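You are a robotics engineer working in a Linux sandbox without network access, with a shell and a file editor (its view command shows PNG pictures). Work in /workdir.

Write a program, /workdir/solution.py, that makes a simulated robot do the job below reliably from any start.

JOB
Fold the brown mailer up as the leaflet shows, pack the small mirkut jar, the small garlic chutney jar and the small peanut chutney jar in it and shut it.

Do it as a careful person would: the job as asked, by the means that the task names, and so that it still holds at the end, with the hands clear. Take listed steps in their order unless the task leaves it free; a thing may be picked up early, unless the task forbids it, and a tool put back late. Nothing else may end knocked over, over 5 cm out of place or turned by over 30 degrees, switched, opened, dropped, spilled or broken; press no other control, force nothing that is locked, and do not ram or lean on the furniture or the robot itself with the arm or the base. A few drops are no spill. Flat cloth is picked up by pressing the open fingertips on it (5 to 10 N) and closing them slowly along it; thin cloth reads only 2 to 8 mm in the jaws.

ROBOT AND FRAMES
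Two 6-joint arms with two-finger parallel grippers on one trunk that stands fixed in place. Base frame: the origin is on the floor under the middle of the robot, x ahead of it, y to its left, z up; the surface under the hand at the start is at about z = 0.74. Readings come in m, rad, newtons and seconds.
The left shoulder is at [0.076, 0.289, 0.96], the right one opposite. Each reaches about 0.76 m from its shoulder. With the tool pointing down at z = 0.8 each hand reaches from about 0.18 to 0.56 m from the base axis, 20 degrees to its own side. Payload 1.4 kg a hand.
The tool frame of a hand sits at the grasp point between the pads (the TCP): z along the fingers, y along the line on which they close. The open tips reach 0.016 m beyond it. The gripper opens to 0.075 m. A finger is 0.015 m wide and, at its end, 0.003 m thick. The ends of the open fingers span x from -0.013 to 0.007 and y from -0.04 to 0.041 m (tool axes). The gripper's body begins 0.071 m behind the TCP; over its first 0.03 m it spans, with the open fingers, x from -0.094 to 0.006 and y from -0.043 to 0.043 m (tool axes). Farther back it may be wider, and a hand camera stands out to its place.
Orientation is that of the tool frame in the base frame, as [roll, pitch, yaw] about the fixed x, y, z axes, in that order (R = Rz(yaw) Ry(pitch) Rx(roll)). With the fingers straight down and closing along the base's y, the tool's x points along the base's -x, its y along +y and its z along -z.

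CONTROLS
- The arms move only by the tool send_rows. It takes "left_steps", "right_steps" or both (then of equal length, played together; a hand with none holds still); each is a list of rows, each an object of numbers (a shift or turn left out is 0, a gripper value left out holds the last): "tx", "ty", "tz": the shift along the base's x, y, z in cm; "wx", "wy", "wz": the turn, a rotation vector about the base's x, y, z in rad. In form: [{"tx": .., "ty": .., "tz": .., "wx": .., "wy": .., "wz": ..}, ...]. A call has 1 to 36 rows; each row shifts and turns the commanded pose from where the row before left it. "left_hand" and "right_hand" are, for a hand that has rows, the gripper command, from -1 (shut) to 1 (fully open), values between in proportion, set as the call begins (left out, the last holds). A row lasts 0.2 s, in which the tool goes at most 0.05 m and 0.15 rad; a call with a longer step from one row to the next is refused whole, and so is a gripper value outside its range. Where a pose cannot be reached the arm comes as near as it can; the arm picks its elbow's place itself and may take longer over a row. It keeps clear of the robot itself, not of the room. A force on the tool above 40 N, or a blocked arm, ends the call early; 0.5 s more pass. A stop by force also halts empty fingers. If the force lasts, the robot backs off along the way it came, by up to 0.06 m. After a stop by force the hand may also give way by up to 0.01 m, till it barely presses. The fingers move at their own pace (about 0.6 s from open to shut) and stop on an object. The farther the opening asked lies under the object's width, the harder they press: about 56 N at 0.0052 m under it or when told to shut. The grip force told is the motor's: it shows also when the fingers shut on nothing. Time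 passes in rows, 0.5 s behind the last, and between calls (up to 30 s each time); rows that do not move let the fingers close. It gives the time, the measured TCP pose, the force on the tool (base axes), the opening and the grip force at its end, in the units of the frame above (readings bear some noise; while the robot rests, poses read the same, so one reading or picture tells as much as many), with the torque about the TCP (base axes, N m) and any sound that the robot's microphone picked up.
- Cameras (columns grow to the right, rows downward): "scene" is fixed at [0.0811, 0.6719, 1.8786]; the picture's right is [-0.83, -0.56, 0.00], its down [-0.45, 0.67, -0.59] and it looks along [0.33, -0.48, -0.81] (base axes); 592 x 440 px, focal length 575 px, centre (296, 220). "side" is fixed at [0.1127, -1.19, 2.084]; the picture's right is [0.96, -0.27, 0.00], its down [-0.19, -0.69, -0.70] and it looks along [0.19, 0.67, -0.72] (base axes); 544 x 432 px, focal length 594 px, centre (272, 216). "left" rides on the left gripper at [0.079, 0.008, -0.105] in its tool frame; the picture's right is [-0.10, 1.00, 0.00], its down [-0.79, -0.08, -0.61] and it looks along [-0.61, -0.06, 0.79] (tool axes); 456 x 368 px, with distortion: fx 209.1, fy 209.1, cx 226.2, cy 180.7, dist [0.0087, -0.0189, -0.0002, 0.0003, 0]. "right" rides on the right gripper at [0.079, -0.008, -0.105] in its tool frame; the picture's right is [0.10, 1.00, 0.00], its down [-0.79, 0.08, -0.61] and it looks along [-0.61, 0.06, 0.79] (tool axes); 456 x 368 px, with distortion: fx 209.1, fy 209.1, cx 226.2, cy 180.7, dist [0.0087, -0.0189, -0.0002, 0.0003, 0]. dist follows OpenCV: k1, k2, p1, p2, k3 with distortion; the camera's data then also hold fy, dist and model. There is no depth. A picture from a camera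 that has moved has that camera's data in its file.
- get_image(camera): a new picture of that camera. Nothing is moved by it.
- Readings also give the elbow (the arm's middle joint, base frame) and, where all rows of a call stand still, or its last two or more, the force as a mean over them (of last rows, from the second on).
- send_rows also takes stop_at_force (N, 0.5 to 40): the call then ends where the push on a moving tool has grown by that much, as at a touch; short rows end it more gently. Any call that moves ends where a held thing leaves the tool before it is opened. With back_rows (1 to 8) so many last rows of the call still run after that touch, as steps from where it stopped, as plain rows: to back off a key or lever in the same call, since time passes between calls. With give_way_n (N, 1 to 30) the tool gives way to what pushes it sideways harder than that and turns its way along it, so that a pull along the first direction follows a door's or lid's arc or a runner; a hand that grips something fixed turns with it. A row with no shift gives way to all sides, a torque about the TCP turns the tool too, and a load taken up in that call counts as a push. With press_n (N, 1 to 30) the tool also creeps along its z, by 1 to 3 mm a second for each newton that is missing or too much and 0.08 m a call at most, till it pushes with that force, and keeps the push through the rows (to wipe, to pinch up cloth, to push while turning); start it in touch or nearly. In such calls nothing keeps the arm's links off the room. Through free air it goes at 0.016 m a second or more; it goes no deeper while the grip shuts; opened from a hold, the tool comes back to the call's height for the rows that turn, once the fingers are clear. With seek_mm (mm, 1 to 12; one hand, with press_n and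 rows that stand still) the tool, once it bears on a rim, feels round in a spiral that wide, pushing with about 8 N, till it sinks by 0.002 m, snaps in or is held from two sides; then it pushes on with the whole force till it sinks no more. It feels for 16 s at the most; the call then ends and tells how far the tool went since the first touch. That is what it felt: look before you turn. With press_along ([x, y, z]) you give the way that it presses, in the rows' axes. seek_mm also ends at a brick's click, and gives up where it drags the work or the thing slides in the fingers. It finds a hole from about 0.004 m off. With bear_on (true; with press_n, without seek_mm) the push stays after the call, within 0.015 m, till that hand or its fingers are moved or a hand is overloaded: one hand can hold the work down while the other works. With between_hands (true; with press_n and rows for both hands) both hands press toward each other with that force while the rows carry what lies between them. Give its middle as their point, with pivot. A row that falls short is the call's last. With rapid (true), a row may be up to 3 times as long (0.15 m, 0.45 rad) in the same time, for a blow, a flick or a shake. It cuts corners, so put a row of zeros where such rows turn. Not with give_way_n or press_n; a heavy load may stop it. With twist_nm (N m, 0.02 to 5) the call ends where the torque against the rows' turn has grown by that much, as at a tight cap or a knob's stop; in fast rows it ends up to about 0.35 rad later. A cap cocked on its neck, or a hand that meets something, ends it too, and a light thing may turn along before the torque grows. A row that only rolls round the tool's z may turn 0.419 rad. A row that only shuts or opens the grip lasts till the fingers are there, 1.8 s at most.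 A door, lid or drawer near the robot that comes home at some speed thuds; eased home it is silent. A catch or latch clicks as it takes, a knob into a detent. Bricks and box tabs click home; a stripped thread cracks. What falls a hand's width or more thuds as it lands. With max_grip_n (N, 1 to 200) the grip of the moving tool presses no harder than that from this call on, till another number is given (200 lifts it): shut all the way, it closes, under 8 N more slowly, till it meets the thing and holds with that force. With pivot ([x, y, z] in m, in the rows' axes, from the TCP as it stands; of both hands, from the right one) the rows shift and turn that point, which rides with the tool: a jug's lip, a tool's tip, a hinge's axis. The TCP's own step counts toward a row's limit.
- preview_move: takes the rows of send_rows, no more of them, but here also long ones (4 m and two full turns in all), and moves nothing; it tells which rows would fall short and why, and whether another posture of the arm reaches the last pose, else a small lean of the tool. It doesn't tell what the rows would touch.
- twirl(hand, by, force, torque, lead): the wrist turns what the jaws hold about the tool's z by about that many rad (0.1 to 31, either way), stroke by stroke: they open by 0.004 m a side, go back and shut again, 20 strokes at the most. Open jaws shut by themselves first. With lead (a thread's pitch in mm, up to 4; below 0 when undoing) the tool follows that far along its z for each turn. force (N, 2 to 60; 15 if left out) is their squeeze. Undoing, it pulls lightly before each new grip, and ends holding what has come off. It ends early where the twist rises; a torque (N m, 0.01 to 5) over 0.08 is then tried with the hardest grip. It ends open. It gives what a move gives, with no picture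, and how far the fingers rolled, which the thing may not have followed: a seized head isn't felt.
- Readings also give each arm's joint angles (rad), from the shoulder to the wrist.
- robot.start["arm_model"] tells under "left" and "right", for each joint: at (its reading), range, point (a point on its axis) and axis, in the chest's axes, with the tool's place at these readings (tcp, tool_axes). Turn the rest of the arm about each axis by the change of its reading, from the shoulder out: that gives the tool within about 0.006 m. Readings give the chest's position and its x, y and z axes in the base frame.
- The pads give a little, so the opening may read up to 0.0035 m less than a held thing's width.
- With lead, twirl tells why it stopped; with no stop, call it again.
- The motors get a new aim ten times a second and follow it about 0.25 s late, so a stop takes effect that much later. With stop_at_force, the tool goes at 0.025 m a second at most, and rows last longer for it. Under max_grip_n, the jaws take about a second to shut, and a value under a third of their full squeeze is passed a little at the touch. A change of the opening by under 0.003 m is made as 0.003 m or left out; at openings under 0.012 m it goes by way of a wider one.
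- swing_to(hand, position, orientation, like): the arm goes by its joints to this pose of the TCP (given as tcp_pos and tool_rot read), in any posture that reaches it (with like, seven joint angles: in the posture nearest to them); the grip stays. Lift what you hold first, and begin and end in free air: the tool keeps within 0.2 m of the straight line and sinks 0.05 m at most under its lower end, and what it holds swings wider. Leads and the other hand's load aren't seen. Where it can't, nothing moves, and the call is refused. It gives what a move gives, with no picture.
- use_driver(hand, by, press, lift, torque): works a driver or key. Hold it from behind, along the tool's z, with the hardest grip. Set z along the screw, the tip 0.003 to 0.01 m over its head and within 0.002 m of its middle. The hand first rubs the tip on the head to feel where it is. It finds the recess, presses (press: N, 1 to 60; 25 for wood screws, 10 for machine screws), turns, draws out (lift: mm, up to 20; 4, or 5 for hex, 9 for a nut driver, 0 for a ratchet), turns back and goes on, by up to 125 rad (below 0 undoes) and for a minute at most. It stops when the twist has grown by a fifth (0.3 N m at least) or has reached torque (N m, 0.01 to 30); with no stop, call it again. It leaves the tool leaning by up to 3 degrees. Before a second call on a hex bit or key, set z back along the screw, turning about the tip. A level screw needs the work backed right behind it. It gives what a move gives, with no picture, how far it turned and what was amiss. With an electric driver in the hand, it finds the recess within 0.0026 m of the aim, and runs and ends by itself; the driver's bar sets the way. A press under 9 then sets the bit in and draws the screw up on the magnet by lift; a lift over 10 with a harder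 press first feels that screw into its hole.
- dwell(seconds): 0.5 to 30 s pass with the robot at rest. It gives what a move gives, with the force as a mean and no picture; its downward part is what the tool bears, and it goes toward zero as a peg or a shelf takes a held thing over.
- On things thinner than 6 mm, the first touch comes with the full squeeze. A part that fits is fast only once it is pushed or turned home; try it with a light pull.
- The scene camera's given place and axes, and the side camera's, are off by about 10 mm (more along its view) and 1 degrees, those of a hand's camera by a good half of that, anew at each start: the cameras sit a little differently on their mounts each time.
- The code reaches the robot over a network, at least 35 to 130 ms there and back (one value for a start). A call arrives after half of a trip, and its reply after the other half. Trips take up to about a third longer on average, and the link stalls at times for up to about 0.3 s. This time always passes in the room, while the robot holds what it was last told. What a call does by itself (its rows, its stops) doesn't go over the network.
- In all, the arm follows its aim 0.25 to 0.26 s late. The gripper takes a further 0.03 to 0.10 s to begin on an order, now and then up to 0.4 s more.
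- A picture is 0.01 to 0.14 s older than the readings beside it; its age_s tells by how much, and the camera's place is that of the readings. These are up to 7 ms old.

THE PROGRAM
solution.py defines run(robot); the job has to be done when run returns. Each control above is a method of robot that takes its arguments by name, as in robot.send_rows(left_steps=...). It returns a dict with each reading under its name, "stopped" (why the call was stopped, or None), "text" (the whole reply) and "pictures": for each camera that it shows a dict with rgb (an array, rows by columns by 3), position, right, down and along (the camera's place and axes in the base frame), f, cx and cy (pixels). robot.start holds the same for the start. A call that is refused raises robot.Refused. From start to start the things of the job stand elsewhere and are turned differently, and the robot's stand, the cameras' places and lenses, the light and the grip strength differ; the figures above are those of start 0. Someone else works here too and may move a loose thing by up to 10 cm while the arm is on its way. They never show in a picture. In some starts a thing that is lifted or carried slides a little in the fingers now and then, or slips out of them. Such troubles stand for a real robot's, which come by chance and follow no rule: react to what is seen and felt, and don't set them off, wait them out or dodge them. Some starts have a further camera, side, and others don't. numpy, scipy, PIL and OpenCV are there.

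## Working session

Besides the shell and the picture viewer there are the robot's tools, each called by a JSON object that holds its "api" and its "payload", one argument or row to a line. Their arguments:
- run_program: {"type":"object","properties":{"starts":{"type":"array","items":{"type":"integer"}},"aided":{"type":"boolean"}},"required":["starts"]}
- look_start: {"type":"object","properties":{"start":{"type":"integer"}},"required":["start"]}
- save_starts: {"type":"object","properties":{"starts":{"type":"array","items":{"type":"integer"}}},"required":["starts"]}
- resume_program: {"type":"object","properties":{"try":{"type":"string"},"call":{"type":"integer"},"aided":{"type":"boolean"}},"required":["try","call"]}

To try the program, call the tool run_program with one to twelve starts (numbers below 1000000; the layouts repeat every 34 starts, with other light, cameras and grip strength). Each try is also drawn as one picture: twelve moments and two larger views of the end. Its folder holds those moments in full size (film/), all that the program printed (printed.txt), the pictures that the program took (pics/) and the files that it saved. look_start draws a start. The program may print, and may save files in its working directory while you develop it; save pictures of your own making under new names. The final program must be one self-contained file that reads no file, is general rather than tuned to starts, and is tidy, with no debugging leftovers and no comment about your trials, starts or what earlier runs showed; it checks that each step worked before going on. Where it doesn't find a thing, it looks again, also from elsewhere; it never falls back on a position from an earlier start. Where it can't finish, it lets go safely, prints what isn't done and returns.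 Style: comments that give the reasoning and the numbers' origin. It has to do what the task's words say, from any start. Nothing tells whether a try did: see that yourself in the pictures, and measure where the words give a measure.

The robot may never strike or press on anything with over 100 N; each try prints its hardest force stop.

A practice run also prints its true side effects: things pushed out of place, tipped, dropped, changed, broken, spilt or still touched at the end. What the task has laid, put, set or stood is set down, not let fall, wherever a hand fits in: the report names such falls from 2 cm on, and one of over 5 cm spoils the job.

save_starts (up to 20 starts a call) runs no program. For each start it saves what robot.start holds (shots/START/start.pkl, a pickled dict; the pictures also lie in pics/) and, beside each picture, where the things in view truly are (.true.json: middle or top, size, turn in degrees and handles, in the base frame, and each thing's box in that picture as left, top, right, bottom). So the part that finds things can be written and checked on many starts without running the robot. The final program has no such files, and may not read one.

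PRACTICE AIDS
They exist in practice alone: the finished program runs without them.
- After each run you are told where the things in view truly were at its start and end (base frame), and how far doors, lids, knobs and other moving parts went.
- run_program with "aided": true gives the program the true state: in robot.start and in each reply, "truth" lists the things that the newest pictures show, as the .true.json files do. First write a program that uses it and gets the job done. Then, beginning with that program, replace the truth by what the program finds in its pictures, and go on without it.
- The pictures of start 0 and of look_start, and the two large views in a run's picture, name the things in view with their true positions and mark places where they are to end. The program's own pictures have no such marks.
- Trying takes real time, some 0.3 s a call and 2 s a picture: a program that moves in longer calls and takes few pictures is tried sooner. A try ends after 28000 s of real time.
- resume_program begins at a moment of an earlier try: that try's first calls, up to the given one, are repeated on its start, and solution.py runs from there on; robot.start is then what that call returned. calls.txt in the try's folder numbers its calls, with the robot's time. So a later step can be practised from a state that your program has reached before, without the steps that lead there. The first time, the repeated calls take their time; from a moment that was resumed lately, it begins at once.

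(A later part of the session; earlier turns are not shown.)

{"api": "run_program", "payload": {
  "starts": [119,120,121,122,123,124,125,126,127,128,129,130],
  "aided": true
}}

```text
start 119: the program ran to its end; ended at 1267 s after 1288 calls; force stops 1, the hardest at 43 N; side effects: none; picture: runs/095_start119/film.png
truly, at the start (base frame, m): brown mailer middle [0.473, 0.137, 0.741], turned -89.0 degrees; small mirkut jar middle [0.578, -0.253, 0.766], turned -71.0 degrees; brown mailer inside top [0.477, 0.137, 0.743], turned -89.0 degrees; small garlic chutney jar middle [0.659, -0.255, 0.766], turned -71.0 degrees; small peanut chutney jar middle [0.741, -0.256, 0.766], turned -71.0 degrees; brown mailer right front ear middle [0.388, 0.015, 0.741], turned to -0.0 degrees (shut 90.0, open 0.0); brown mailer front wall middle [0.383, 0.135, 0.741], turned to 0.0 degrees (shut 90.0, open 0.0); brown mailer right outer wall middle [0.476, 0.005, 0.741], turned to -0.0 degrees (shut 90.0, open 0.0); brown mailer right wall top middle [0.477, -0.032, 0.741], turned to 0.0 degrees (shut 90.0, open 0.0); brown mailer left front ear middle [0.381, 0.255, 0.741], turned to -0.0 degrees (shut 90.0, open 0.0); brown mailer right inner wall middle [0.478, -0.068, 0.741], turned to 0.0 degrees (shut 90.0, open 0.0); rice tin middle [0.465, -0.635, 0.762], turned -90.0 degrees; brown mailer left outer wall middle [0.47, 0.269, 0.741], turned to -0.0 degrees (shut 90.0, open 0.0); brown mailer right back ear middle [0.565, 0.019, 0.741], turned to 0.0 degrees (shut 90.0, open 0.0); brown mailer back wall middle [0.563, 0.139, 0.741], turned to -0.0 degrees (shut 90.0, open 0.0); brown mailer left wall top middle [0.469, 0.306, 0.741], turned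 to 0.0 degrees (shut 90.0, open 0.0)
truly, at the end (base frame, m): brown mailer middle [0.429, 0.126, 0.741], turned -88.0 degrees; small mirkut jar middle [0.427, 0.174, 0.765], turned 17.0 degrees; brown mailer inside top [0.433, 0.126, 0.743], turned -88.0 degrees; small garlic chutney jar middle [0.428, 0.124, 0.765], turned 18.0 degrees; small peanut chutney jar middle [0.429, 0.076, 0.765], turned 16.0 degrees; brown mailer left wall top middle [0.426, 0.221, 0.808], turned to 92.9 degrees (shut 90.0, open 0.0); rice tin middle [0.465, -0.635, 0.762], turned -90.0 degrees; brown mailer left front ear middle [0.394, 0.22, 0.774], turned to 89.5 degrees (shut 90.0, open 0.0); brown mailer left outer wall middle [0.425, 0.224, 0.775], turned to 89.6 degrees (shut 90.0, open 0.0); brown mailer left inner wall middle [0.426, 0.217, 0.775], turned to 86.5 degrees (shut 90.0, open 0.0); brown mailer left lid wing middle [0.427, 0.209, 0.782], turned to 97.7 degrees (shut 90.0, open 0.0); brown mailer left back ear middle [0.456, 0.222, 0.773], turned to 89.5 degrees (shut 90.0, open 0.0); brown mailer front wall middle [0.372, 0.124, 0.775], turned to 89.3 degrees (shut 90.0, open 0.0); brown mailer tuck flap middle [0.375, 0.124, 0.774], turned to 88.3 degrees (shut 90.0, open 0.0); brown mailer lid middle [0.429, 0.126, 0.806], turned to 91.3 degrees (shut 90.0, open 0.0); top lunch tin middle [0.605, -0.635, 0.762], turned -90.0 degrees
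truly, parts that move: brown mailer right front ear turns from 90 (shut) to 0 (open) degrees: -0 at the start, -30 to 144.3 on the way, 89.5 at the end; brown mailer front wall turns from 90 (shut) to 0 (open) degrees: 0 at the start, 0 to 147.6 on the way, 89.3 at the end; brown mailer right outer wall turns from 90 (shut) to 0 (open) degrees: -0 at the start, -0 to 90.4 on the way, 89.6 at the end; brown mailer right wall top turns from 90 (shut) to 0 (open) degrees: 0 at the start, 0 to 93.5 on the way, 88.8 at the end; brown mailer left front ear turns from 90 (shut) to 0 (open) degrees: -0 at the start, -30 to 144 on the way, 89.5 at the end; brown mailer right inner wall turns from 90 (shut) to 0 (open) degrees: 0 at the start, 0 to 111 on the way, 90.6 at the end; brown mailer left outer wall turns from 90 (shut) to 0 (open) degrees: -0 at the start, -1.2 to 90.4 on the way, 89.6 at the end; brown mailer right back ear turns from 90 (shut) to 0 (open) degrees: 0 at the start, -27.8 to 136.2 on the way, 89.5 at the end
126,0) y2 t0 L~91 rW=97 lW~98 T~88
    r tip[ 197.8 -331.8   11.1] lag[-1.2 -0.4 -1.4][-0.  1.  0.] E[ 1.9  0.  -1.1] g2.2
[1254] drag: (429,126,0) y2 t0 L~91 rW=97 lW~98 T~88
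    r tip[ 226.2 -330.1   11.3] lag[-1.3 -0.4 -1.6][-0.  0.  0.] E[ 1.9  0.  -1.1] g2.2
[1255] drag: (429,126,0) y2 t0 L~91 rW=97 lW~98 T~88
    r tip[ 226.4 -330.    11.8] lag[-1.5 -0.5 -2.1][-0.  0.  0.] E[ 1.9 -0.  -1.2] g2.2
[1256] drag: (429,126,0) y2 t0 L~91 rW=97 lW~98 T~88
    r tip[ 226.4 -330.    11.8] lag[-1.5 -0.5 -2.1][-0.  0.  0.] E[ 1.9 -0.1 -1.2] g2.2
   tray [ 667.3 -254. ] -2 err [-4.4 -2.7 -0.1]
DONE

start 120: the program ran to its end; ended at 945 s after 941 calls; force stops 1, the hardest at 40 N; side effects: none; picture: runs/095_start120/film.png
truly, at the start (base frame, m): brown mailer middle [0.373, 0.223, 0.741], turned -64.0 degrees; small mirkut jar middle [0.48, -0.192, 0.766], turned 84.0 degrees; brown mailer inside top [0.377, 0.225, 0.743], turned -64.0 degrees; small garlic chutney jar middle [0.406, -0.157, 0.766], turned 84.0 degrees; small peanut chutney jar middle [0.333, -0.121, 0.766], turned 84.0 degrees; brown mailer front wall middle [0.292, 0.184, 0.741], turned to 0.0 degrees (shut 90.0, open 0.0); brown mailer left front ear middle [0.241, 0.292, 0.741], turned to -0.0 degrees (shut 90.0, open 0.0); brown mailer back wall middle [0.454, 0.262, 0.741], turned to -0.0 degrees (shut 90.0, open 0.0); brown mailer right front ear middle [0.346, 0.076, 0.741], turned to -0.0 degrees (shut 90.0, open 0.0); brown mailer left outer wall middle [0.316, 0.342, 0.741], turned to -0.0 degrees (shut 90.0, open 0.0); brown mailer right outer wall middle [0.431, 0.104, 0.741], turned to -0.0 degrees (shut 90.0, open 0.0); rice tin middle [0.315, -0.585, 0.762], turned -90.0 degrees; brown mailer left wall top middle [0.299, 0.375, 0.741], turned to 0.0 degrees (shut 90.0, open 0.0); brown mailer left back ear middle [0.4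, 0.37, 0.741], turned to 0.0 degrees (shut 90.0, open 0.0); brown mailer right wall top middle [0.447, 0.071, 0.741], turned to 0.0 degrees (shut 90.0, open 0.0); brown mailer right back ear middle [0.505, 0.154, 0.741], turned to 0.0 degrees (shut 90.0, open 0.0)
truly, at the end (base frame, m): brown mailer middle [0.421, 0.119, 0.741], turned -82.0 degrees; small mirkut jar middle [0.414, 0.167, 0.765], turned -169.0 degrees; brown mailer inside top [0.425, 0.119, 0.743], turned -82.0 degrees; small garlic chutney jar middle [0.42, 0.117, 0.765], turned -175.0 degrees; small peanut chutney jar middle [0.426, 0.069, 0.765], turned 179.0 degrees; rice tin middle [0.315, -0.585, 0.762], turned -90.0 degrees; top lunch tin middle [0.455, -0.585, 0.762], turned -90.0 degrees; brown mailer left wall top middle [0.409, 0.213, 0.809], turned to 87.7 degrees (shut 90.0, open 0.0); brown mailer left front ear middle [0.377, 0.209, 0.774], turned to 89.5 degrees (shut 90.0, open 0.0); brown mailer left outer wall middle [0.408, 0.216, 0.775], turned to 89.6 degrees (shut 90.0, open 0.0); brown mailer left inner wall middle [0.409, 0.209, 0.776], turned to 91.7 degrees (shut 90.0, open 0.0); brown mailer left lid wing middle [0.412, 0.202, 0.782], turned to 96.9 degrees (shut 90.0, open 0.0); brown mailer left back ear middle [0.439, 0.217, 0.773], turned to 89.5 degrees (shut 90.0, open 0.0); brown mailer lid middle [0.422, 0.119, 0.806], turned to 91.3 degrees (shut 90.0, open 0.0); brown mailer front wall middle [0.365, 0.111, 0.775], turned to 89.2 degrees (shut 90.0, open 0.0); brown mailer tuck flap middle [0.368, 0.112, 0.774], turned to 88.3 degrees (shut 90.0, open 0.0)
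truly, parts that move: brown mailer front wall turns from 90 (shut) to 0 (open) degrees: 0 at the start, -0.8 to 148.1 on the way, 89.2 at the end; brown mailer left front ear turns from 90 (shut) to 0 (open) degrees: -0 at the start, -32.4 to 144.4 on the way, 89.5 at the end; brown mailer back wall turns from 90 (shut) to 0 (open) degrees: -0 at the start, -0 to 147.4 on the way, 91.1 at the end; brown mailer right front ear turns from 90 (shut) to 0 (open) degrees: -0 at the start, -32.4 to 145.2 on the way, 89.5 at the end; brown mailer left outer wall turns from 90 (shut) to 0 (open) degrees: -0 at the start, -0 to 90.4 on the way, 89.6 at the end; brown mailer right outer wall turns from 90 (shut) to 0 (open) degrees: -0 at the start, -0.2 to 90.4 on the way, 89.6 at the end; brown mailer left wall top turns from 90 (shut) to 0 (open) degrees: 0 at the start, 0 to 99.2 on the way, 87.7 at the end; brown mailer left back ear turns from 90 (shut) to 0 (open) degrees: 0 at the start, -27 to 139.8 on the way, 89.5 at the end
(421,119,0) y8 t0 L~91 rW=97 lW~97 T~88
    r tip[ -82.7 -346.6    5.8] lag[ 1.  -2.2  0.5][-0.  0. -0.] E[ 0.3  0.8 -0.8] g2.5
[933] drag: (421,119,0) y8 t0 L=91 rW=97 lW~97 T=88
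    r tip[ -77.3 -321.5    5.7] lag[0.4 0.  0.6][-0.  0. -0.] E[ 0.2  1.1 -0.7] g2.5
[934] drag: (421,119,0) y8 t0 L=91 rW=97 lW~97 T=88
    r tip[ -77.2 -321.5    5.7] lag[ 0.4 -0.   0.6][-0.  0. -0.] E[ 0.2  1.1 -0.7] g2.5
[935] drag: (421,119,0) y8 t0 L=91 rW=97 lW~97 T=88
    r tip[ -77.2 -321.5    5.7] lag[ 0.4 -0.   0.6][-0.  0. -0.] E[ 0.2  1.1 -0.7] g2.5
   tray [ 408.3 -147.3] 156 err [-2.3  0.1  0.2]
DONE

start 121: the program ran to its end; ended at 888 s after 838 calls; force stops 0; side effects: none; picture: runs/095_start121/film.png
truly, at the start (base frame, m): brown mailer middle [0.378, 0.095, 0.741], turned -81.0 degrees; small mirkut jar middle [0.598, -0.341, 0.766], turned 105.0 degrees; brown mailer inside top [0.382, 0.096, 0.743], turned -81.0 degrees; small garlic chutney jar middle [0.517, -0.334, 0.766], turned 105.0 degrees; small peanut chutney jar middle [0.435, -0.326, 0.766], turned 105.0 degrees; brown mailer front wall middle [0.29, 0.082, 0.741], turned to 0.0 degrees (shut 90.0, open 0.0); brown mailer right front ear middle [0.309, -0.037, 0.741], turned to -0.0 degrees (shut 90.0, open 0.0); brown mailer right outer wall middle [0.398, -0.035, 0.741], turned to -0.0 degrees (shut 90.0, open 0.0); brown mailer right wall top middle [0.404, -0.072, 0.741], turned to 0.0 degrees (shut 90.0, open 0.0); brown mailer left front ear middle [0.273, 0.201, 0.741], turned to -0.0 degrees (shut 90.0, open 0.0); brown mailer right inner wall middle [0.409, -0.107, 0.741], turned to 0.0 degrees (shut 90.0, open 0.0); brown mailer back wall middle [0.468, 0.109, 0.741], turned to -0.0 degrees (shut 90.0, open 0.0); brown mailer right back ear middle [0.484, -0.01, 0.741], turned to 0.0 degrees (shut 90.0, open 0.0); brown mailer left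 outer wall middle [0.359, 0.226, 0.741], turned to -0.0 degrees (shut 90.0, open 0.0); brown mailer left wall top middle [0.353, 0.262, 0.741], turned to 0.0 degrees (shut 90.0, open 0.0); rice tin middle [0.365, -0.685, 0.762], turned -90.0 degrees
truly, at the end (base frame, m): brown mailer middle [0.417, 0.116, 0.741], turned -81.0 degrees; small mirkut jar middle [0.41, 0.162, 0.765], turned -155.0 degrees; brown mailer inside top [0.421, 0.116, 0.743], turned -81.0 degrees; small garlic chutney jar middle [0.415, 0.113, 0.765], turned -155.0 degrees; small peanut chutney jar middle [0.423, 0.065, 0.765], turned -156.0 degrees; rice tin middle [0.365, -0.685, 0.762], turned -90.0 degrees; brown mailer left wall top middle [0.402, 0.21, 0.809], turned to 89.8 degrees (shut 90.0, open 0.0); brown mailer left front ear middle [0.37, 0.205, 0.774], turned to 89.5 degrees (shut 90.0, open 0.0); brown mailer left outer wall middle [0.401, 0.213, 0.775], turned to 89.6 degrees (shut 90.0, open 0.0); brown mailer left inner wall middle [0.402, 0.206, 0.776], turned to 89.6 degrees (shut 90.0, open 0.0); brown mailer left lid wing middle [0.405, 0.199, 0.782], turned to 97.6 degrees (shut 90.0, open 0.0); brown mailer left back ear middle [0.432, 0.215, 0.773], turned to 89.5 degrees (shut 90.0, open 0.0); jar tray middle [0.517, -0.334, 0.747], turned 175.0 degrees; top lunch tin middle [0.505, -0.685, 0.762], turned -90.0 degrees; brown mailer lid middle [0.417, 0.116, 0.806], turned to 91.3 degrees (shut 90.0, open 0.0); brown mailer front wall middle [0.36, 0.107, 0.775], turned to 89.2 degrees (shut 90.0, open 0.0)
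truly, parts that move: brown mailer front wall turns from 90 (shut) to 0 (open) degrees: 0 at the start, -0.7 to 148.8 on the way, 89.2 at the end; brown mailer right front ear turns from 90 (shut) to 0 (open) degrees: -0 at the start, -35.5 to 144.1 on the way, 89.5 at the end; brown mailer right outer wall turns from 90 (shut) to 0 (open) degrees: -0 at the start, -0 to 90.4 on the way, 89.6 at the end; brown mailer right wall top turns from 90 (shut) to 0 (open) degrees: 0 at the start, 0 to 98.8 on the way, 89.3 at the end; brown mailer left front ear turns from 90 (shut) to 0 (open) degrees: -0 at the start, -35.5 to 144.7 on the way, 89.5 at the end; brown mailer right inner wall turns from 90 (shut) to 0 (open) degrees: 0 at the start, 0 to 111.1 on the way, 90.1 at the end; brown mailer back wall turns from 90 (shut) to 0 (open) degrees: -0 at the start, -0 to 147.5 on the way, 91.1 at the end; brown mailer right back ear turns from 90 (shut) to 0 (open) degrees: 0 at the start, -27.2 to 142.3 on the way, 89.5 at the end
[ 0. -0. -0.] E[ 0.1 -0.1  0.6] g0.0
[867] in: (417,116,0) y9 t0 L=72 rW=96 lW=98 T=103
    l tip[-45.6  11.7  86.8] lag[-16.8  10.7 -16.7][2. 5. 1.] E[-1.1  0.7 -1.9] g58.0
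[871] pressed: (417,116,0) y9 t0 L=91 rW=96 lW=98 T=88
    l tip[-57.7  17.   65. ] lag[-26.6  18.4 -20.3][4. 6. 1.] E[-1.5  0.5 -5.6] g58.0
[876] released: (417,116,0) y9 t0 L=91 rW~96 lW=98 T=88
LOC [880] shut: (414,118,9) L91 lW98>102 T88>112
   jars [(array([ 0.3, 46.5, 25. ]), 0), (array([-2.4, -2.7, 25. ]), 0), (array([ -2.1, -51.3,  25. ]), 0)]
== closed call 832
   tray [ 507. -330.] 176 err [-4.9  2.3  1. ]
DONE

start 122: the program ran to its end; ended at 965 s after 958 calls; force stops 2, the hardest at 42 N; side effects: none; picture: runs/095_start122/film.png
truly, at the start (base frame, m): brown mailer middle [0.368, 0.194, 0.741], turned -126.0 degrees; small mirkut jar middle [0.52, -0.227, 0.766], turned 125.0 degrees; brown mailer inside top [0.372, 0.192, 0.743], turned -126.0 degrees; small garlic chutney jar middle [0.441, -0.248, 0.766], turned 125.0 degrees; small peanut chutney jar middle [0.362, -0.269, 0.766], turned 125.0 degrees; brown mailer right wall top middle [0.27, 0.057, 0.741], turned to -0.0 degrees (shut 90.0, open 0.0); brown mailer right outer wall middle [0.291, 0.087, 0.741], turned to -0.0 degrees (shut 90.0, open 0.0); brown mailer right inner wall middle [0.249, 0.028, 0.741], turned to 0.0 degrees (shut 90.0, open 0.0); brown mailer right front ear middle [0.226, 0.148, 0.741], turned to -0.0 degrees (shut 90.0, open 0.0); brown mailer right back ear middle [0.371, 0.045, 0.741], turned to 0.0 degrees (shut 90.0, open 0.0); rice tin middle [0.365, -0.585, 0.762], turned -90.0 degrees; brown mailer front wall middle [0.295, 0.247, 0.741], turned to 0.0 degrees (shut 90.0, open 0.0); brown mailer back wall middle [0.442, 0.142, 0.741], turned to -0.0 degrees (shut 90.0, open 0.0); brown mailer right lid wing middle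 [0.448, 0.0, 0.741], turned to 0.0 degrees (shut 90.0, open 0.0); brown mailer lid middle [0.513, 0.091, 0.741], turned to -0.0 degrees (shut 90.0, open 0.0); top lunch tin middle [0.505, -0.585, 0.762], turned -90.0 degrees
truly, at the end (base frame, m): brown mailer middle [0.443, 0.12, 0.741], turned -91.0 degrees; small mirkut jar middle [0.443, 0.165, 0.765], turned -153.0 degrees; brown mailer inside top [0.447, 0.12, 0.743], turned -91.0 degrees; small garlic chutney jar middle [0.443, 0.118, 0.765], turned -151.0 degrees; small peanut chutney jar middle [0.44, 0.07, 0.765], turned -148.0 degrees; rice tin middle [0.365, -0.585, 0.762], turned -90.0 degrees; brown mailer left wall top middle [0.445, 0.215, 0.809], turned to 89.7 degrees (shut 90.0, open 0.0); top lunch tin middle [0.505, -0.585, 0.762], turned -90.0 degrees; brown mailer left front ear middle [0.413, 0.216, 0.774], turned to 89.5 degrees (shut 90.0, open 0.0); brown mailer left outer wall middle [0.445, 0.218, 0.775], turned to 89.6 degrees (shut 90.0, open 0.0); brown mailer left inner wall middle [0.445, 0.211, 0.776], turned to 89.7 degrees (shut 90.0, open 0.0); brown mailer left lid wing middle [0.446, 0.204, 0.782], turned to 97.4 degrees (shut 90.0, open 0.0); jar tray middle [0.448, -0.249, 0.747], turned -164.0 degrees; brown mailer left back ear middle [0.476, 0.214, 0.773], turned to 89.5 degrees (shut 90.0, open 0.0); brown mailer front wall middle [0.386, 0.121, 0.775], turned to 89.3 degrees (shut 90.0, open 0.0); brown mailer tuck flap middle [0.389, 0.121, 0.774], turned to 88.2 degrees (shut 90.0, open 0.0)
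truly, parts that move: brown mailer right wall top turns from 90 (shut) to 0 (open) degrees: -0 at the start, -0 to 98.8 on the way, 88.7 at the end; brown mailer right outer wall turns from 90 (shut) to 0 (open) degrees: -0 at the start, -0 to 90.4 on the way, 89.6 at the end; brown mailer right inner wall turns from 90 (shut) to 0 (open) degrees: 0 at the start, 0 to 111.5 on the way, 90.7 at the end; brown mailer right front ear turns from 90 (shut) to 0 (open) degrees: -0 at the start, -27.9 to 144.6 on the way, 89.5 at the end; brown mailer right back ear turns from 90 (shut) to 0 (open) degrees: 0 at the start, -26.7 to 142.9 on the way, 89.5 at the end; brown mailer front wall turns from 90 (shut) to 0 (open) degrees: 0 at the start, -0.7 to 146.9 on the way, 89.3 at the end; brown mailer back wall turns from 90 (shut) to 0 (open) degrees: -0 at the start, -0 to 147.3 on the way, 91 at the end; brown mailer right lid wing turns from 90 (shut) to 0 (open) degrees: 0 at the start, 0 to 172 on the way, 97.3 at the end
 (443,120,0) y-1 t0 L~91 rW=97 lW~97 T~88
    r tip[  28.1 -438.3    6.2] lag[1.  5.5 0. ][ 0. -0.  0.] E[ 0.2  1.4 -1. ] g2.4
[954] drag: (443,120,0) y-1 t0 L~91 rW=97 lW~97 T~88
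    r tip[  31.1 -422.1    6.1] lag[1.7 2.  0.2][ 0. -0. -0.] E[ 0.4  1.2 -1.1] g2.4
[955] drag: (443,120,0) y-1 t0 L~91 rW=97 lW~97 T~88
    r tip[  31.3 -421.8    6.2] lag[1.5 1.7 0.1][ 0. -0. -0.] E[ 0.6  1.4 -1.1] g2.4
[956] drag: (443,120,0) y-1 t0 L~91 rW=97 lW~97 T~88
    r tip[  31.5 -420.     6.3] lag[ 1.2 -0.1 -0. ][-0. -0. -0.] E[ 0.7  1.1 -1.1] g2.4
   tray [ 443.7 -246. ] -164 err [-2.2  1.9 -0.1]
DONE

start 123: the program ran to its end; ended at 1152 s after 1203 calls; force stops 1, the hardest at 40 N; side effects: none; picture: runs/095_start123/film.png
truly, at the start (base frame, m): brown mailer middle [0.413, -0.023, 0.741], turned -51.0 degrees; small mirkut jar middle [0.352, -0.264, 0.766], turned -166.0 degrees; brown mailer inside top [0.416, -0.021, 0.743], turned -51.0 degrees; small garlic chutney jar middle [0.344, -0.345, 0.766], turned -166.0 degrees; small peanut chutney jar middle [0.336, -0.427, 0.766], turned -166.0 degrees; brown mailer left front ear middle [0.269, 0.014, 0.741], turned to -0.0 degrees (shut 90.0, open 0.0); jar tray middle [0.344, -0.345, 0.747], turned -96.0 degrees; brown mailer left outer wall middle [0.33, 0.079, 0.741], turned to -0.0 degrees (shut 90.0, open 0.0); brown mailer front wall middle [0.343, -0.08, 0.741], turned to 0.0 degrees (shut 90.0, open 0.0); brown mailer left wall top middle [0.307, 0.108, 0.741], turned to 0.0 degrees (shut 90.0, open 0.0); brown mailer left inner wall middle [0.284, 0.136, 0.741], turned to 0.0 degrees (shut 90.0, open 0.0); brown mailer left back ear middle [0.406, 0.126, 0.741], turned to 0.0 degrees (shut 90.0, open 0.0); brown mailer back wall middle [0.483, 0.033, 0.741], turned to -0.0 degrees (shut 90.0, open 0.0); brown mailer right front ear middle [0.419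, -0.172, 0.741], turned to -0.0 degrees (shut 90.0, open 0.0); brown mailer right outer wall middle [0.496, -0.126, 0.741], turned to -0.0 degrees (shut 90.0, open 0.0); rice tin middle [0.315, -0.685, 0.762], turned -90.0 degrees
truly, at the end (base frame, m): brown mailer middle [0.442, 0.111, 0.741], turned -91.0 degrees; brown mailer inside top [0.446, 0.111, 0.743], turned -91.0 degrees; small garlic chutney jar middle [0.442, 0.113, 0.765], turned -70.0 degrees; small peanut chutney jar middle [0.442, 0.065, 0.765], turned 121.0 degrees; jar tray middle [0.344, -0.345, 0.747], turned -96.0 degrees; rice tin middle [0.315, -0.685, 0.762], turned -90.0 degrees; brown mailer left wall top middle [0.443, 0.207, 0.809], turned to 89.7 degrees (shut 90.0, open 0.0); brown mailer left front ear middle [0.411, 0.207, 0.774], turned to 89.5 degrees (shut 90.0, open 0.0); brown mailer left outer wall middle [0.443, 0.21, 0.775], turned to 89.6 degrees (shut 90.0, open 0.0); brown mailer left inner wall middle [0.443, 0.203, 0.776], turned to 89.7 degrees (shut 90.0, open 0.0); brown mailer left lid wing middle [0.444, 0.196, 0.782], turned to 95.7 degrees (shut 90.0, open 0.0); top lunch tin middle [0.455, -0.685, 0.762], turned -90.0 degrees; brown mailer left back ear middle [0.473, 0.206, 0.773], turned to 89.5 degrees (shut 90.0, open 0.0); brown mailer front wall middle [0.385, 0.112, 0.775], turned to 89.3 degrees (shut 90.0, open 0.0); brown mailer tuck flap middle [0.388, 0.112, 0.774], turned to 88.4 degrees (shut 90.0, open 0.0); brown mailer lid middle [0.442, 0.111, 0.806], turned to 91.2 degrees (shut 90.0, open 0.0)
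truly, parts that move: brown mailer left front ear turns from 90 (shut) to 0 (open) degrees: -0 at the start, -27.1 to 144.5 on the way, 89.5 at the end; brown mailer left outer wall turns from 90 (shut) to 0 (open) degrees: -0 at the start, -0 to 90.4 on the way, 89.6 at the end; brown mailer front wall turns from 90 (shut) to 0 (open) degrees: 0 at the start, -0.7 to 146.2 on the way, 89.3 at the end; brown mailer left wall top turns from 90 (shut) to 0 (open) degrees: 0 at the start, 0 to 99.3 on the way, 89.7 at the end; brown mailer left inner wall turns from 90 (shut) to 0 (open) degrees: 0 at the start, 0 to 107 on the way, 89.7 at the end; brown mailer left back ear turns from 90 (shut) to 0 (open) degrees: 0 at the start, -25.1 to 145.8 on the way, 89.5 at the end; brown mailer back wall turns from 90 (shut) to 0 (open) degrees: -0 at the start, -0 to 146.8 on the way, 91.1 at the end; brown mailer right front ear turns from 90 (shut) to 0 (open) degrees: -0 at the start, -27.1 to 144.1 on the way, 89.5 at the end
-2.3 -2.8  1.9] g0.0
[1133] in: (442,111,0) y-1 t0 L=72 rW=97 lW=96 T=103
    l tip[-43.5  10.9  86. ] lag[-19.4   8.6 -14.9][2. 5. 1.] E[-2.   1.4 -0.7] g58.0
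[1137] pressed: (442,111,0) y-1 t0 L=91 rW=97 lW=96 T=88
    l tip[-57.6  15.   65.5] lag[-29.3  14.8 -21.2][3. 6. 1.] E[-1.6  0.5 -5.7] g58.0
[1142] released: (442,111,0) y-1 t0 L=91 rW~97 lW=96 T=88
LOC [1144] shut: (436,125,1) L91 rW97>102 lW96>100 T88>112
   jars [(array([ 0.1, 51. , 25. ]), 0), (array([-0.,  2., 25.]), 0), (array([  0.8, -46. ,  25. ]), 0)]
== closed call 1197
   tray [ 350.5 -334.5] -94 err [-0.5 -0.9  0.6]
DONE

start 124: the program ran to its end; ended at 1041 s after 1041 calls; force stops 2, the hardest at 40 N; side effects: none; picture: runs/095_start124/film.png
truly, at the start (base frame, m): brown mailer middle [0.423, 0.17, 0.741], turned -90.0 degrees; small mirkut jar middle [0.496, -0.303, 0.766], turned -69.0 degrees; brown mailer inside top [0.427, 0.17, 0.743], turned -90.0 degrees; small garlic chutney jar middle [0.578, -0.302, 0.766], turned -69.0 degrees; small peanut chutney jar middle [0.66, -0.3, 0.766], turned -69.0 degrees; brown mailer front wall middle [0.334, 0.17, 0.741], turned to 0.0 degrees (shut 90.0, open 0.0); brown mailer right front ear middle [0.336, 0.05, 0.741], turned to -0.0 degrees (shut 90.0, open 0.0); brown mailer right outer wall middle [0.424, 0.038, 0.741], turned to -0.0 degrees (shut 90.0, open 0.0); brown mailer right wall top middle [0.425, 0.001, 0.741], turned to 0.0 degrees (shut 90.0, open 0.0); brown mailer left front ear middle [0.334, 0.29, 0.741], turned to -0.0 degrees (shut 90.0, open 0.0); brown mailer right inner wall middle [0.425, -0.035, 0.741], turned to 0.0 degrees (shut 90.0, open 0.0); brown mailer back wall middle [0.514, 0.171, 0.741], turned to -0.0 degrees (shut 90.0, open 0.0); brown mailer right back ear middle [0.513, 0.051, 0.741], turned to 0.0 degrees (shut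 90.0, open 0.0); brown mailer left outer wall middle [0.422, 0.302, 0.741], turned to -0.0 degrees (shut 90.0, open 0.0); brown mailer left wall top middle [0.422, 0.339, 0.741], turned to 0.0 degrees (shut 90.0, open 0.0); brown mailer left back ear middle [0.511, 0.291, 0.741], turned to 0.0 degrees (shut 90.0, open 0.0)
truly, at the end (base frame, m): brown mailer middle [0.43, 0.129, 0.741], turned -89.0 degrees; small mirkut jar middle [0.428, 0.182, 0.765], turned 24.0 degrees; brown mailer inside top [0.434, 0.13, 0.743], turned -89.0 degrees; small garlic chutney jar middle [0.429, 0.129, 0.765], turned 21.0 degrees; small peanut chutney jar middle [0.43, 0.081, 0.765], turned 23.0 degrees; brown mailer left wall top middle [0.428, 0.225, 0.809], turned to 89.6 degrees (shut 90.0, open 0.0); brown mailer left front ear middle [0.396, 0.224, 0.774], turned to 89.5 degrees (shut 90.0, open 0.0); rice tin middle [0.415, -0.685, 0.762], turned -90.0 degrees; brown mailer left outer wall middle [0.428, 0.228, 0.775], turned to 89.6 degrees (shut 90.0, open 0.0); brown mailer left inner wall middle [0.428, 0.221, 0.776], turned to 89.8 degrees (shut 90.0, open 0.0); brown mailer left lid wing middle [0.43, 0.214, 0.782], turned to 96.7 degrees (shut 90.0, open 0.0); brown mailer left back ear middle [0.459, 0.225, 0.773], turned to 89.5 degrees (shut 90.0, open 0.0); brown mailer front wall middle [0.374, 0.128, 0.775], turned to 89.3 degrees (shut 90.0, open 0.0); brown mailer tuck flap middle [0.377, 0.128, 0.774], turned to 88.3 degrees (shut 90.0, open 0.0); brown mailer lid middle [0.431, 0.129, 0.806], turned to 91.3 degrees (shut 90.0, open 0.0); jar tray middle [0.584, -0.297, 0.747], turned 2.0 degrees
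truly, parts that move: brown mailer front wall turns from 90 (shut) to 0 (open) degrees: 0 at the start, 0 to 148.7 on the way, 89.3 at the end; brown mailer right front ear turns from 90 (shut) to 0 (open) degrees: -0 at the start, -34.7 to 145.2 on the way, 89.5 at the end; brown mailer right outer wall turns from 90 (shut) to 0 (open) degrees: -0 at the start, -0 to 90.4 on the way, 89.6 at the end; brown mailer right wall top turns from 90 (shut) to 0 (open) degrees: 0 at the start, 0 to 96.1 on the way, 88.2 at the end; brown mailer left front ear turns from 90 (shut) to 0 (open) degrees: -0 at the start, -34.7 to 144.6 on the way, 89.5 at the end; brown mailer right inner wall turns from 90 (shut) to 0 (open) degrees: 0 at the start, 0 to 110 on the way, 91.2 at the end; brown mailer back wall turns from 90 (shut) to 0 (open) degrees: -0 at the start, -0 to 146.9 on the way, 91.1 at the end; brown mailer right back ear turns from 90 (shut) to 0 (open) degrees: 0 at the start, -25.6 to 143 on the way, 89.5 at the end
430,129,0) y1 t0 L~91 rW=98 lW~97 T~88
    r tip[ 113.8 -370.     8.8] lag[ 4.5 -1.5 -0.8][ 0. -1.  0.] E[ 3.2 -0.5 -1.9] g2.0
[1029] drag: (430,129,0) y1 t0 L~91 rW=98 lW~97 T~88
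    r tip[ 143.1 -371.6    9.9] lag[ 0.6 -0.2 -1.8][ 0. -0.  0.] E[ 3.  -0.3 -1.6] g2.0
[1030] drag: (430,129,0) y1 t0 L~91 rW=98 lW~97 T~88
    r tip[ 143.8 -371.6    9.8] lag[-0.  -0.2 -1.7][ 0. -0.  0.] E[ 3.1 -0.3 -1.5] g2.0
[1030] drag: (430,129,0) y1 t0 L~91 rW=98 lW~97 T~88
    r tip[ 144.  -371.3    9.6] lag[-0.2 -0.6 -1.5][0. 0. 0.] E[ 3.3 -0.4 -1.4] g2.0
   tray [ 587.  -298.7] 3 err [-4.7  0.1  0.4]
DONE

start 125: the program ran to its end; ended at 1161 s after 1177 calls; force stops 2, the hardest at 40 N; side effects: none; picture: runs/095_start125/film.png
truly, at the start (base frame, m): brown mailer middle [0.414, 0.269, 0.741], turned -83.0 degrees; small mirkut jar middle [0.563, -0.213, 0.766], turned 25.0 degrees; brown mailer inside top [0.418, 0.269, 0.743], turned -83.0 degrees; small garlic chutney jar middle [0.555, -0.131, 0.766], turned 25.0 degrees; small peanut chutney jar middle [0.547, -0.05, 0.766], turned 25.0 degrees; brown mailer front wall middle [0.325, 0.257, 0.741], turned to 0.0 degrees (shut 90.0, open 0.0); brown mailer right front ear middle [0.341, 0.138, 0.741], turned to -0.0 degrees (shut 90.0, open 0.0); brown mailer left front ear middle [0.311, 0.377, 0.741], turned to -0.0 degrees (shut 90.0, open 0.0); brown mailer right outer wall middle [0.431, 0.138, 0.741], turned to -0.0 degrees (shut 90.0, open 0.0); brown mailer left outer wall middle [0.397, 0.4, 0.741], turned to -0.0 degrees (shut 90.0, open 0.0); brown mailer right wall top middle [0.435, 0.101, 0.741], turned to 0.0 degrees (shut 90.0, open 0.0); brown mailer back wall middle [0.503, 0.28, 0.741], turned to -0.0 degrees (shut 90.0, open 0.0); brown mailer left wall top middle [0.392, 0.436, 0.741], turned to 0.0 degrees (shut 90.0, open 0.0); brown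 mailer right inner wall middle [0.44, 0.065, 0.741], turned to 0.0 degrees (shut 90.0, open 0.0); brown mailer right back ear middle [0.517, 0.161, 0.741], turned to 0.0 degrees (shut 90.0, open 0.0); rice tin middle [0.415, -0.585, 0.762], turned -90.0 degrees
truly, at the end (base frame, m): brown mailer middle [0.437, 0.124, 0.741], turned -88.0 degrees; small mirkut jar middle [0.437, 0.17, 0.765], turned 115.0 degrees; small garlic chutney jar middle [0.437, 0.122, 0.765], turned 105.0 degrees; small peanut chutney jar middle [0.44, 0.074, 0.765], turned 99.0 degrees; rice tin middle [0.415, -0.585, 0.762], turned -90.0 degrees; brown mailer left wall top middle [0.435, 0.219, 0.809], turned to 88.6 degrees (shut 90.0, open 0.0); brown mailer left front ear middle [0.403, 0.218, 0.774], turned to 89.5 degrees (shut 90.0, open 0.0); brown mailer left outer wall middle [0.434, 0.223, 0.775], turned to 89.6 degrees (shut 90.0, open 0.0); brown mailer left inner wall middle [0.435, 0.215, 0.776], turned to 90.8 degrees (shut 90.0, open 0.0); brown mailer left lid wing middle [0.436, 0.208, 0.782], turned to 96.1 degrees (shut 90.0, open 0.0); brown mailer left back ear middle [0.465, 0.22, 0.773], turned to 89.5 degrees (shut 90.0, open 0.0); top lunch tin middle [0.555, -0.585, 0.762], turned -90.0 degrees; brown mailer front wall middle [0.38, 0.122, 0.775], turned to 89.2 degrees (shut 90.0, open 0.0); brown mailer tuck flap middle [0.383, 0.123, 0.774], turned to 88.4 degrees (shut 90.0, open 0.0); brown mailer lid middle [0.438, 0.124, 0.806], turned to 91.2 degrees (shut 90.0, open 0.0); brown mailer back wall middle [0.493, 0.126, 0.775], turned to 91.1 degrees (shut 90.0, open 0.0)
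truly, parts that move: brown mailer front wall turns from 90 (shut) to 0 (open) degrees: 0 at the start, -0.3 to 147.8 on the way, 89.2 at the end; brown mailer right front ear turns from 90 (shut) to 0 (open) degrees: -0 at the start, -30.8 to 144.6 on the way, 89.5 at the end; brown mailer left front ear turns from 90 (shut) to 0 (open) degrees: -0 at the start, -30.8 to 144.6 on the way, 89.5 at the end; brown mailer right outer wall turns from 90 (shut) to 0 (open) degrees: -0 at the start, -2.1 to 90.4 on the way, 89.6 at the end; brown mailer left outer wall turns from 90 (shut) to 0 (open) degrees: -0 at the start, -0.6 to 90.4 on the way, 89.6 at the end; brown mailer right wall top turns from 90 (shut) to 0 (open) degrees: 0 at the start, 0 to 98.7 on the way, 87.7 at the end; brown mailer back wall turns from 90 (shut) to 0 (open) degrees: -0 at the start, -0 to 146.8 on the way, 91.1 at the end; brown mailer left wall top turns from 90 (shut) to 0 (open) degrees: 0 at the start, 0 to 99.3 on the way, 88.6 at the end
ag: (437,124,0) y2 t0 L=91 rW=98 lW~96 T=88
    r tip[  64.7 -276.1    6.7] lag[-2.2  0.7 -0.4][0. 0. 0.] E[-0.7  1.3 -1. ] g2.5
[1147] drag: (437,124,0) y2 t0 L=91 rW=98 lW~96 T=88
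    r tip[  55.6 -257.3    6.7] lag[-2.4  8.  -0.5][1. 0. 0.] E[-1.2  3.5 -1.1] g2.5
[1148] drag: (437,124,0) y2 t0 L=91 rW=98 lW~96 T=88
    r tip[  53.  -251.8    6.3] lag[ 0.2  2.4 -0. ][0. 0. 0.] E[-0.9  3.  -1.1] g2.5
[1149] drag: (437,124,0) y2 t0 L=91 rW=98 lW~96 T=88
    r tip[  51.9 -250.1    6.4] lag[ 1.2  0.7 -0.2][ 0. -0.  0.] E[-0.6  2.9 -1.1] g2.5
   tray [ 544.  -133.7] 95 err [ 0.7 -3.1  0.3]
DONE

start 126: the program ran to its end; ended at 1057 s after 956 calls; force stops 0; side effects: none; picture: runs/095_start126/film.png
truly, at the start (base frame, m): brown mailer middle [0.415, 0.115, 0.741], turned -114.0 degrees; small mirkut jar middle [0.658, -0.235, 0.766], turned 119.0 degrees; brown mailer inside top [0.419, 0.113, 0.743], turned -114.0 degrees; small garlic chutney jar middle [0.577, -0.247, 0.766], turned 119.0 degrees; small peanut chutney jar middle [0.496, -0.26, 0.766], turned 119.0 degrees; brown mailer front wall middle [0.334, 0.152, 0.741], turned to 0.0 degrees (shut 90.0, open 0.0); brown mailer right front ear middle [0.285, 0.042, 0.741], turned to -0.0 degrees (shut 90.0, open 0.0); brown mailer right outer wall middle [0.361, -0.006, 0.741], turned to -0.0 degrees (shut 90.0, open 0.0); brown mailer right wall top middle [0.346, -0.039, 0.741], turned to 0.0 degrees (shut 90.0, open 0.0); brown mailer right inner wall middle [0.331, -0.072, 0.741], turned to 0.0 degrees (shut 90.0, open 0.0); brown mailer left front ear middle [0.384, 0.261, 0.741], turned to -0.0 degrees (shut 90.0, open 0.0); brown mailer back wall middle [0.498, 0.077, 0.741], turned to -0.0 degrees (shut 90.0, open 0.0); brown mailer right back ear middle [0.447, -0.031, 0.741], turned to 0.0 degrees (shut 90.0, open 0.0); brown mailer left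 outer wall middle [0.47, 0.235, 0.741], turned to -0.0 degrees (shut 90.0, open 0.0); brown mailer left wall top middle [0.485, 0.268, 0.741], turned to 0.0 degrees (shut 90.0, open 0.0); brown mailer left back ear middle [0.546, 0.187, 0.741], turned to 0.0 degrees (shut 90.0, open 0.0)
truly, at the end (base frame, m): brown mailer middle [0.43, 0.13, 0.741], turned -87.0 degrees; small mirkut jar middle [0.426, 0.179, 0.765], turned -160.0 degrees; brown mailer inside top [0.434, 0.13, 0.743], turned -87.0 degrees; small garlic chutney jar middle [0.43, 0.128, 0.765], turned -156.0 degrees; small peanut chutney jar middle [0.431, 0.078, 0.765], turned -160.0 degrees; rice tin middle [0.365, -0.585, 0.762], turned -90.0 degrees; brown mailer left wall top middle [0.425, 0.225, 0.809], turned to 89.9 degrees (shut 90.0, open 0.0); top lunch tin middle [0.505, -0.585, 0.762], turned -90.0 degrees; brown mailer left front ear middle [0.393, 0.223, 0.774], turned to 89.5 degrees (shut 90.0, open 0.0); brown mailer left outer wall middle [0.425, 0.228, 0.775], turned to 89.6 degrees (shut 90.0, open 0.0); brown mailer left inner wall middle [0.425, 0.221, 0.776], turned to 89.5 degrees (shut 90.0, open 0.0); brown mailer left lid wing middle [0.427, 0.213, 0.782], turned to 99.4 degrees (shut 90.0, open 0.0); brown mailer left back ear middle [0.456, 0.226, 0.773], turned to 89.5 degrees (shut 90.0, open 0.0); brown mailer front wall middle [0.373, 0.127, 0.775], turned to 89.3 degrees (shut 90.0, open 0.0); brown mailer tuck flap middle [0.376, 0.127, 0.774], turned to 88.3 degrees (shut 90.0, open 0.0); brown mailer lid middle [0.43, 0.13, 0.806], turned to 91.3 degrees (shut 90.0, open 0.0)
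truly, parts that move: brown mailer front wall turns from 90 (shut) to 0 (open) degrees: 0 at the start, -0.6 to 149.2 on the way, 89.3 at the end; brown mailer right front ear turns from 90 (shut) to 0 (open) degrees: -0 at the start, -36.9 to 145.1 on the way, 89.5 at the end; brown mailer right outer wall turns from 90 (shut) to 0 (open) degrees: -0 at the start, -1.2 to 90.4 on the way, 89.6 at the end; brown mailer right wall top turns from 90 (shut) to 0 (open) degrees: 0 at the start, 0 to 94.4 on the way, 88.5 at the end; brown mailer right inner wall turns from 90 (shut) to 0 (open) degrees: 0 at the start, 0 to 109.9 on the way, 90.9 at the end; brown mailer left front ear turns from 90 (shut) to 0 (open) degrees: -0 at the start, -36.9 to 144.5 on the way, 89.5 at the end; brown mailer back wall turns from 90 (shut) to 0 (open) degrees: -0 at the start, -0 to 144.6 on the way, 91.1 at the end; brown mailer right back ear turns from 90 (shut) to 0 (open) degrees: 0 at the start, -19 to 143.7 on the way, 89.5 at the end
0,0) y3 t0 L~91 rW~97 lW=99 T~88
    r tip[ 108.1 -438.7    9.1] lag[ 4.6 -0.4 -1. ][ 0. -0.  0.] E[ 2.1  0.  -2.1] g2.3
[1044] drag: (430,130,0) y3 t0 L~91 rW~97 lW=99 T~88
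    r tip[ 137.9 -440.9    9.5] lag[ 3.   1.1 -1.4][ 0. -1.  0.] E[ 2.6  0.3 -1.9] g2.3
[1046] drag: (430,130,0) y3 t0 L~91 rW~97 lW=99 T~88
    r tip[ 139.5 -440.6   10.7] lag[ 1.5  0.8 -2.6][ 0. -0.  0.] E[ 3.2  0.4 -2. ] g2.3
[1046] drag: (430,130,0) y3 t0 L~91 rW~97 lW=99 T~88
    r tip[ 139.5 -440.5   10.4] lag[ 1.5  0.8 -2.3][ 0. -0.  0.] E[ 3.7  0.5 -1.9] g2.3
   tray [ 573.7 -258.7] -173 err [ 0.4  3.1 -0.2]
DONE

start 127: the program ran to its end; ended at 1025 s after 1093 calls; force stops 0; side effects: none; picture: runs/095_start127/film.png
truly, at the start (base frame, m): brown mailer middle [0.432, 0.056, 0.741], turned -103.0 degrees; small mirkut jar middle [0.601, -0.372, 0.766], turned 73.0 degrees; brown mailer inside top [0.436, 0.055, 0.743], turned -103.0 degrees; small garlic chutney jar middle [0.535, -0.323, 0.766], turned 73.0 degrees; small peanut chutney jar middle [0.47, -0.273, 0.766], turned 73.0 degrees; brown mailer front wall middle [0.345, 0.077, 0.741], turned to 0.0 degrees (shut 90.0, open 0.0); brown mailer right front ear middle [0.319, -0.041, 0.741], turned to -0.0 degrees (shut 90.0, open 0.0); rice tin middle [0.415, -0.685, 0.762], turned -90.0 degrees; brown mailer right outer wall middle [0.402, -0.072, 0.741], turned to -0.0 degrees (shut 90.0, open 0.0); brown mailer left front ear middle [0.373, 0.193, 0.741], turned to -0.0 degrees (shut 90.0, open 0.0); brown mailer right wall top middle [0.394, -0.108, 0.741], turned to 0.0 degrees (shut 90.0, open 0.0); brown mailer right inner wall middle [0.386, -0.144, 0.741], turned to 0.0 degrees (shut 90.0, open 0.0); brown mailer left outer wall middle [0.462, 0.185, 0.741], turned to -0.0 degrees (shut 90.0, open 0.0); brown mailer back wall middle [0.52, 0.036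, 0.741], turned to -0.0 degrees (shut 90.0, open 0.0); brown mailer right back ear middle [0.491, -0.081, 0.741], turned to 0.0 degrees (shut 90.0, open 0.0); brown mailer left wall top middle [0.47, 0.221, 0.741], turned to 0.0 degrees (shut 90.0, open 0.0)
truly, at the end (base frame, m): brown mailer middle [0.444, 0.117, 0.741], turned -88.0 degrees; small mirkut jar middle [0.444, 0.163, 0.765], turned 174.0 degrees; brown mailer inside top [0.448, 0.117, 0.743], turned -88.0 degrees; small garlic chutney jar middle [0.444, 0.115, 0.765], turned 165.0 degrees; small peanut chutney jar middle [0.445, 0.065, 0.765], turned 156.0 degrees; brown mailer left wall top middle [0.442, 0.212, 0.809], turned to 90.3 degrees (shut 90.0, open 0.0); brown mailer left front ear middle [0.41, 0.211, 0.774], turned to 89.5 degrees (shut 90.0, open 0.0); rice tin middle [0.415, -0.685, 0.762], turned -90.0 degrees; brown mailer left outer wall middle [0.441, 0.216, 0.775], turned to 89.6 degrees (shut 90.0, open 0.0); brown mailer left inner wall middle [0.442, 0.208, 0.776], turned to 89.1 degrees (shut 90.0, open 0.0); brown mailer left lid wing middle [0.443, 0.201, 0.782], turned to 96.9 degrees (shut 90.0, open 0.0); brown mailer left back ear middle [0.472, 0.213, 0.773], turned to 89.5 degrees (shut 90.0, open 0.0); jar tray middle [0.535, -0.323, 0.747], turned 143.0 degrees; brown mailer front wall middle [0.387, 0.116, 0.775], turned to 89.3 degrees (shut 90.0, open 0.0); brown mailer tuck flap middle [0.39, 0.116, 0.774], turned to 88.3 degrees (shut 90.0, open 0.0); brown mailer lid middle [0.444, 0.117, 0.806], turned to 91.3 degrees (shut 90.0, open 0.0)
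truly, parts that move: brown mailer front wall turns from 90 (shut) to 0 (open) degrees: 0 at the start, 0 to 148.3 on the way, 89.3 at the end; brown mailer right front ear turns from 90 (shut) to 0 (open) degrees: -0 at the start, -33.1 to 144.8 on the way, 89.5 at the end; brown mailer right outer wall turns from 90 (shut) to 0 (open) degrees: -0 at the start, -0.1 to 90.4 on the way, 89.6 at the end; brown mailer left front ear turns from 90 (shut) to 0 (open) degrees: -0 at the start, -33.1 to 144.9 on the way, 89.5 at the end; brown mailer right wall top turns from 90 (shut) to 0 (open) degrees: 0 at the start, 0 to 98.6 on the way, 88.6 at the end; brown mailer right inner wall turns from 90 (shut) to 0 (open) degrees: 0 at the start, 0 to 110.3 on the way, 90.8 at the end; brown mailer left outer wall turns from 90 (shut) to 0 (open) degrees: -0 at the start, -1 to 90.4 on the way, 89.6 at the end; brown mailer back wall turns from 90 (shut) to 0 (open) degrees: -0 at the start, -0 to 147.4 on the way, 91.1 at the end
-0.4][-0. -0.  0.] E[-0.1 -0.4  0.2] g0.0
[1006] in: (444,117,0) y2 t0 L=72 rW=96 lW=97 T=103
    l tip[-41.3  10.9  85.9] lag[-21.7   9.4 -15.2][2. 6. 1.] E[-2.8  2.   0.3] g58.5
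[1010] pressed: (444,117,0) y2 t0 L=91 rW=96 lW=97 T=88
    l tip[-56.2  15.2  64.4] lag[-30.7  16.4 -19.9][4. 7. 1.] E[-2.   0.8 -4.6] g58.1
[1016] released: (444,117,0) y2 t0 L=91 rW~96 lW=97 T=88
LOC [1018] shut: (428,125,3) L91 T88>112
   jars [(array([ 1.6, 46. , 25. ]), 0), (array([-0.1, -2. , 25. ]), 0), (array([ -0.8, -52. ,  25. ]), 0)]
== closed call 1087
   tray [ 527.3 -311.5] 145 err [0.2 2.2 0.6]
DONE

start 128: the program ran to its end; ended at 1052 s after 1009 calls; force stops 2, the hardest at 45 N; side effects: none; picture: runs/095_start128/film.png
truly, at the start (base frame, m): brown mailer middle [0.406, 0.12, 0.741], turned -104.0 degrees; small mirkut jar middle [0.509, -0.218, 0.766], turned -156.0 degrees; brown mailer inside top [0.41, 0.119, 0.743], turned -104.0 degrees; small garlic chutney jar middle [0.514, -0.3, 0.766], turned -156.0 degrees; small peanut chutney jar middle [0.519, -0.382, 0.766], turned -156.0 degrees; rice tin middle [0.365, -0.635, 0.762], turned -90.0 degrees; brown mailer right front ear middle [0.291, 0.025, 0.741], turned to -0.0 degrees (shut 90.0, open 0.0); brown mailer front wall middle [0.319, 0.142, 0.741], turned to 0.0 degrees (shut 90.0, open 0.0); brown mailer right outer wall middle [0.374, -0.008, 0.741], turned to -0.0 degrees (shut 90.0, open 0.0); top lunch tin middle [0.505, -0.635, 0.762], turned -90.0 degrees; brown mailer right wall top middle [0.365, -0.044, 0.741], turned to 0.0 degrees (shut 90.0, open 0.0); brown mailer right inner wall middle [0.356, -0.079, 0.741], turned to 0.0 degrees (shut 90.0, open 0.0); brown mailer left front ear middle [0.35, 0.258, 0.741], turned to -0.0 degrees (shut 90.0, open 0.0); brown mailer right back ear middle [0.463, -0.018, 0.741], turned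 to 0.0 degrees (shut 90.0, open 0.0); brown mailer back wall middle [0.494, 0.098, 0.741], turned to -0.0 degrees (shut 90.0, open 0.0); brown mailer left outer wall middle [0.439, 0.248, 0.741], turned to -0.0 degrees (shut 90.0, open 0.0)
truly, at the end (base frame, m): brown mailer middle [0.423, 0.133, 0.741], turned -88.0 degrees; small mirkut jar middle [0.421, 0.182, 0.765], turned -69.0 degrees; brown mailer inside top [0.427, 0.133, 0.743], turned -88.0 degrees; small peanut chutney jar middle [0.424, 0.084, 0.765], turned -53.0 degrees; rice tin middle [0.365, -0.635, 0.762], turned -90.0 degrees; brown mailer left wall top middle [0.419, 0.228, 0.809], turned to 88.9 degrees (shut 90.0, open 0.0); brown mailer left front ear middle [0.387, 0.227, 0.774], turned to 89.5 degrees (shut 90.0, open 0.0); brown mailer left outer wall middle [0.419, 0.232, 0.775], turned to 89.6 degrees (shut 90.0, open 0.0); brown mailer left inner wall middle [0.419, 0.225, 0.776], turned to 90.4 degrees (shut 90.0, open 0.0); brown mailer left lid wing middle [0.421, 0.216, 0.782], turned to 100.5 degrees (shut 90.0, open 0.0); jar tray middle [0.516, -0.324, 0.747], turned -85.0 degrees; top lunch tin middle [0.505, -0.635, 0.762], turned -90.0 degrees; brown mailer left back ear middle [0.45, 0.23, 0.773], turned to 89.5 degrees (shut 90.0, open 0.0); brown mailer front wall middle [0.366, 0.131, 0.775], turned to 89.3 degrees (shut 90.0, open 0.0); brown mailer tuck flap middle [0.369, 0.131, 0.774], turned to 88.4 degrees (shut 90.0, open 0.0); brown mailer lid middle [0.423, 0.133, 0.806], turned to 91.2 degrees (shut 90.0, open 0.0)
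truly, parts that move: brown mailer right front ear turns from 90 (shut) to 0 (open) degrees: -0 at the start, -31 to 144.5 on the way, 89.5 at the end; brown mailer front wall turns from 90 (shut) to 0 (open) degrees: 0 at the start, -0.8 to 147.8 on the way, 89.3 at the end; brown mailer right outer wall turns from 90 (shut) to 0 (open) degrees: -0 at the start, -0.9 to 90.4 on the way, 89.6 at the end; brown mailer right wall top turns from 90 (shut) to 0 (open) degrees: 0 at the start, 0 to 99.2 on the way, 89.2 at the end; brown mailer right inner wall turns from 90 (shut) to 0 (open) degrees: 0 at the start, 0 to 110.6 on the way, 90.2 at the end; brown mailer left front ear turns from 90 (shut) to 0 (open) degrees: -0 at the start, -31 to 143.6 on the way, 89.5 at the end; brown mailer right back ear turns from 90 (shut) to 0 (open) degrees: 0 at the start, -31.6 to 142.9 on the way, 89.5 at the end; brown mailer back wall turns from 90 (shut) to 0 (open) degrees: -0 at the start, -0 to 142.5 on the way, 91.1 at the end
 -0.] E[ 1.6  1.9 -1.4] g0.0
[1032] in: (424,133,0) y2 t0 L=73 rW=99 lW=101 T=102
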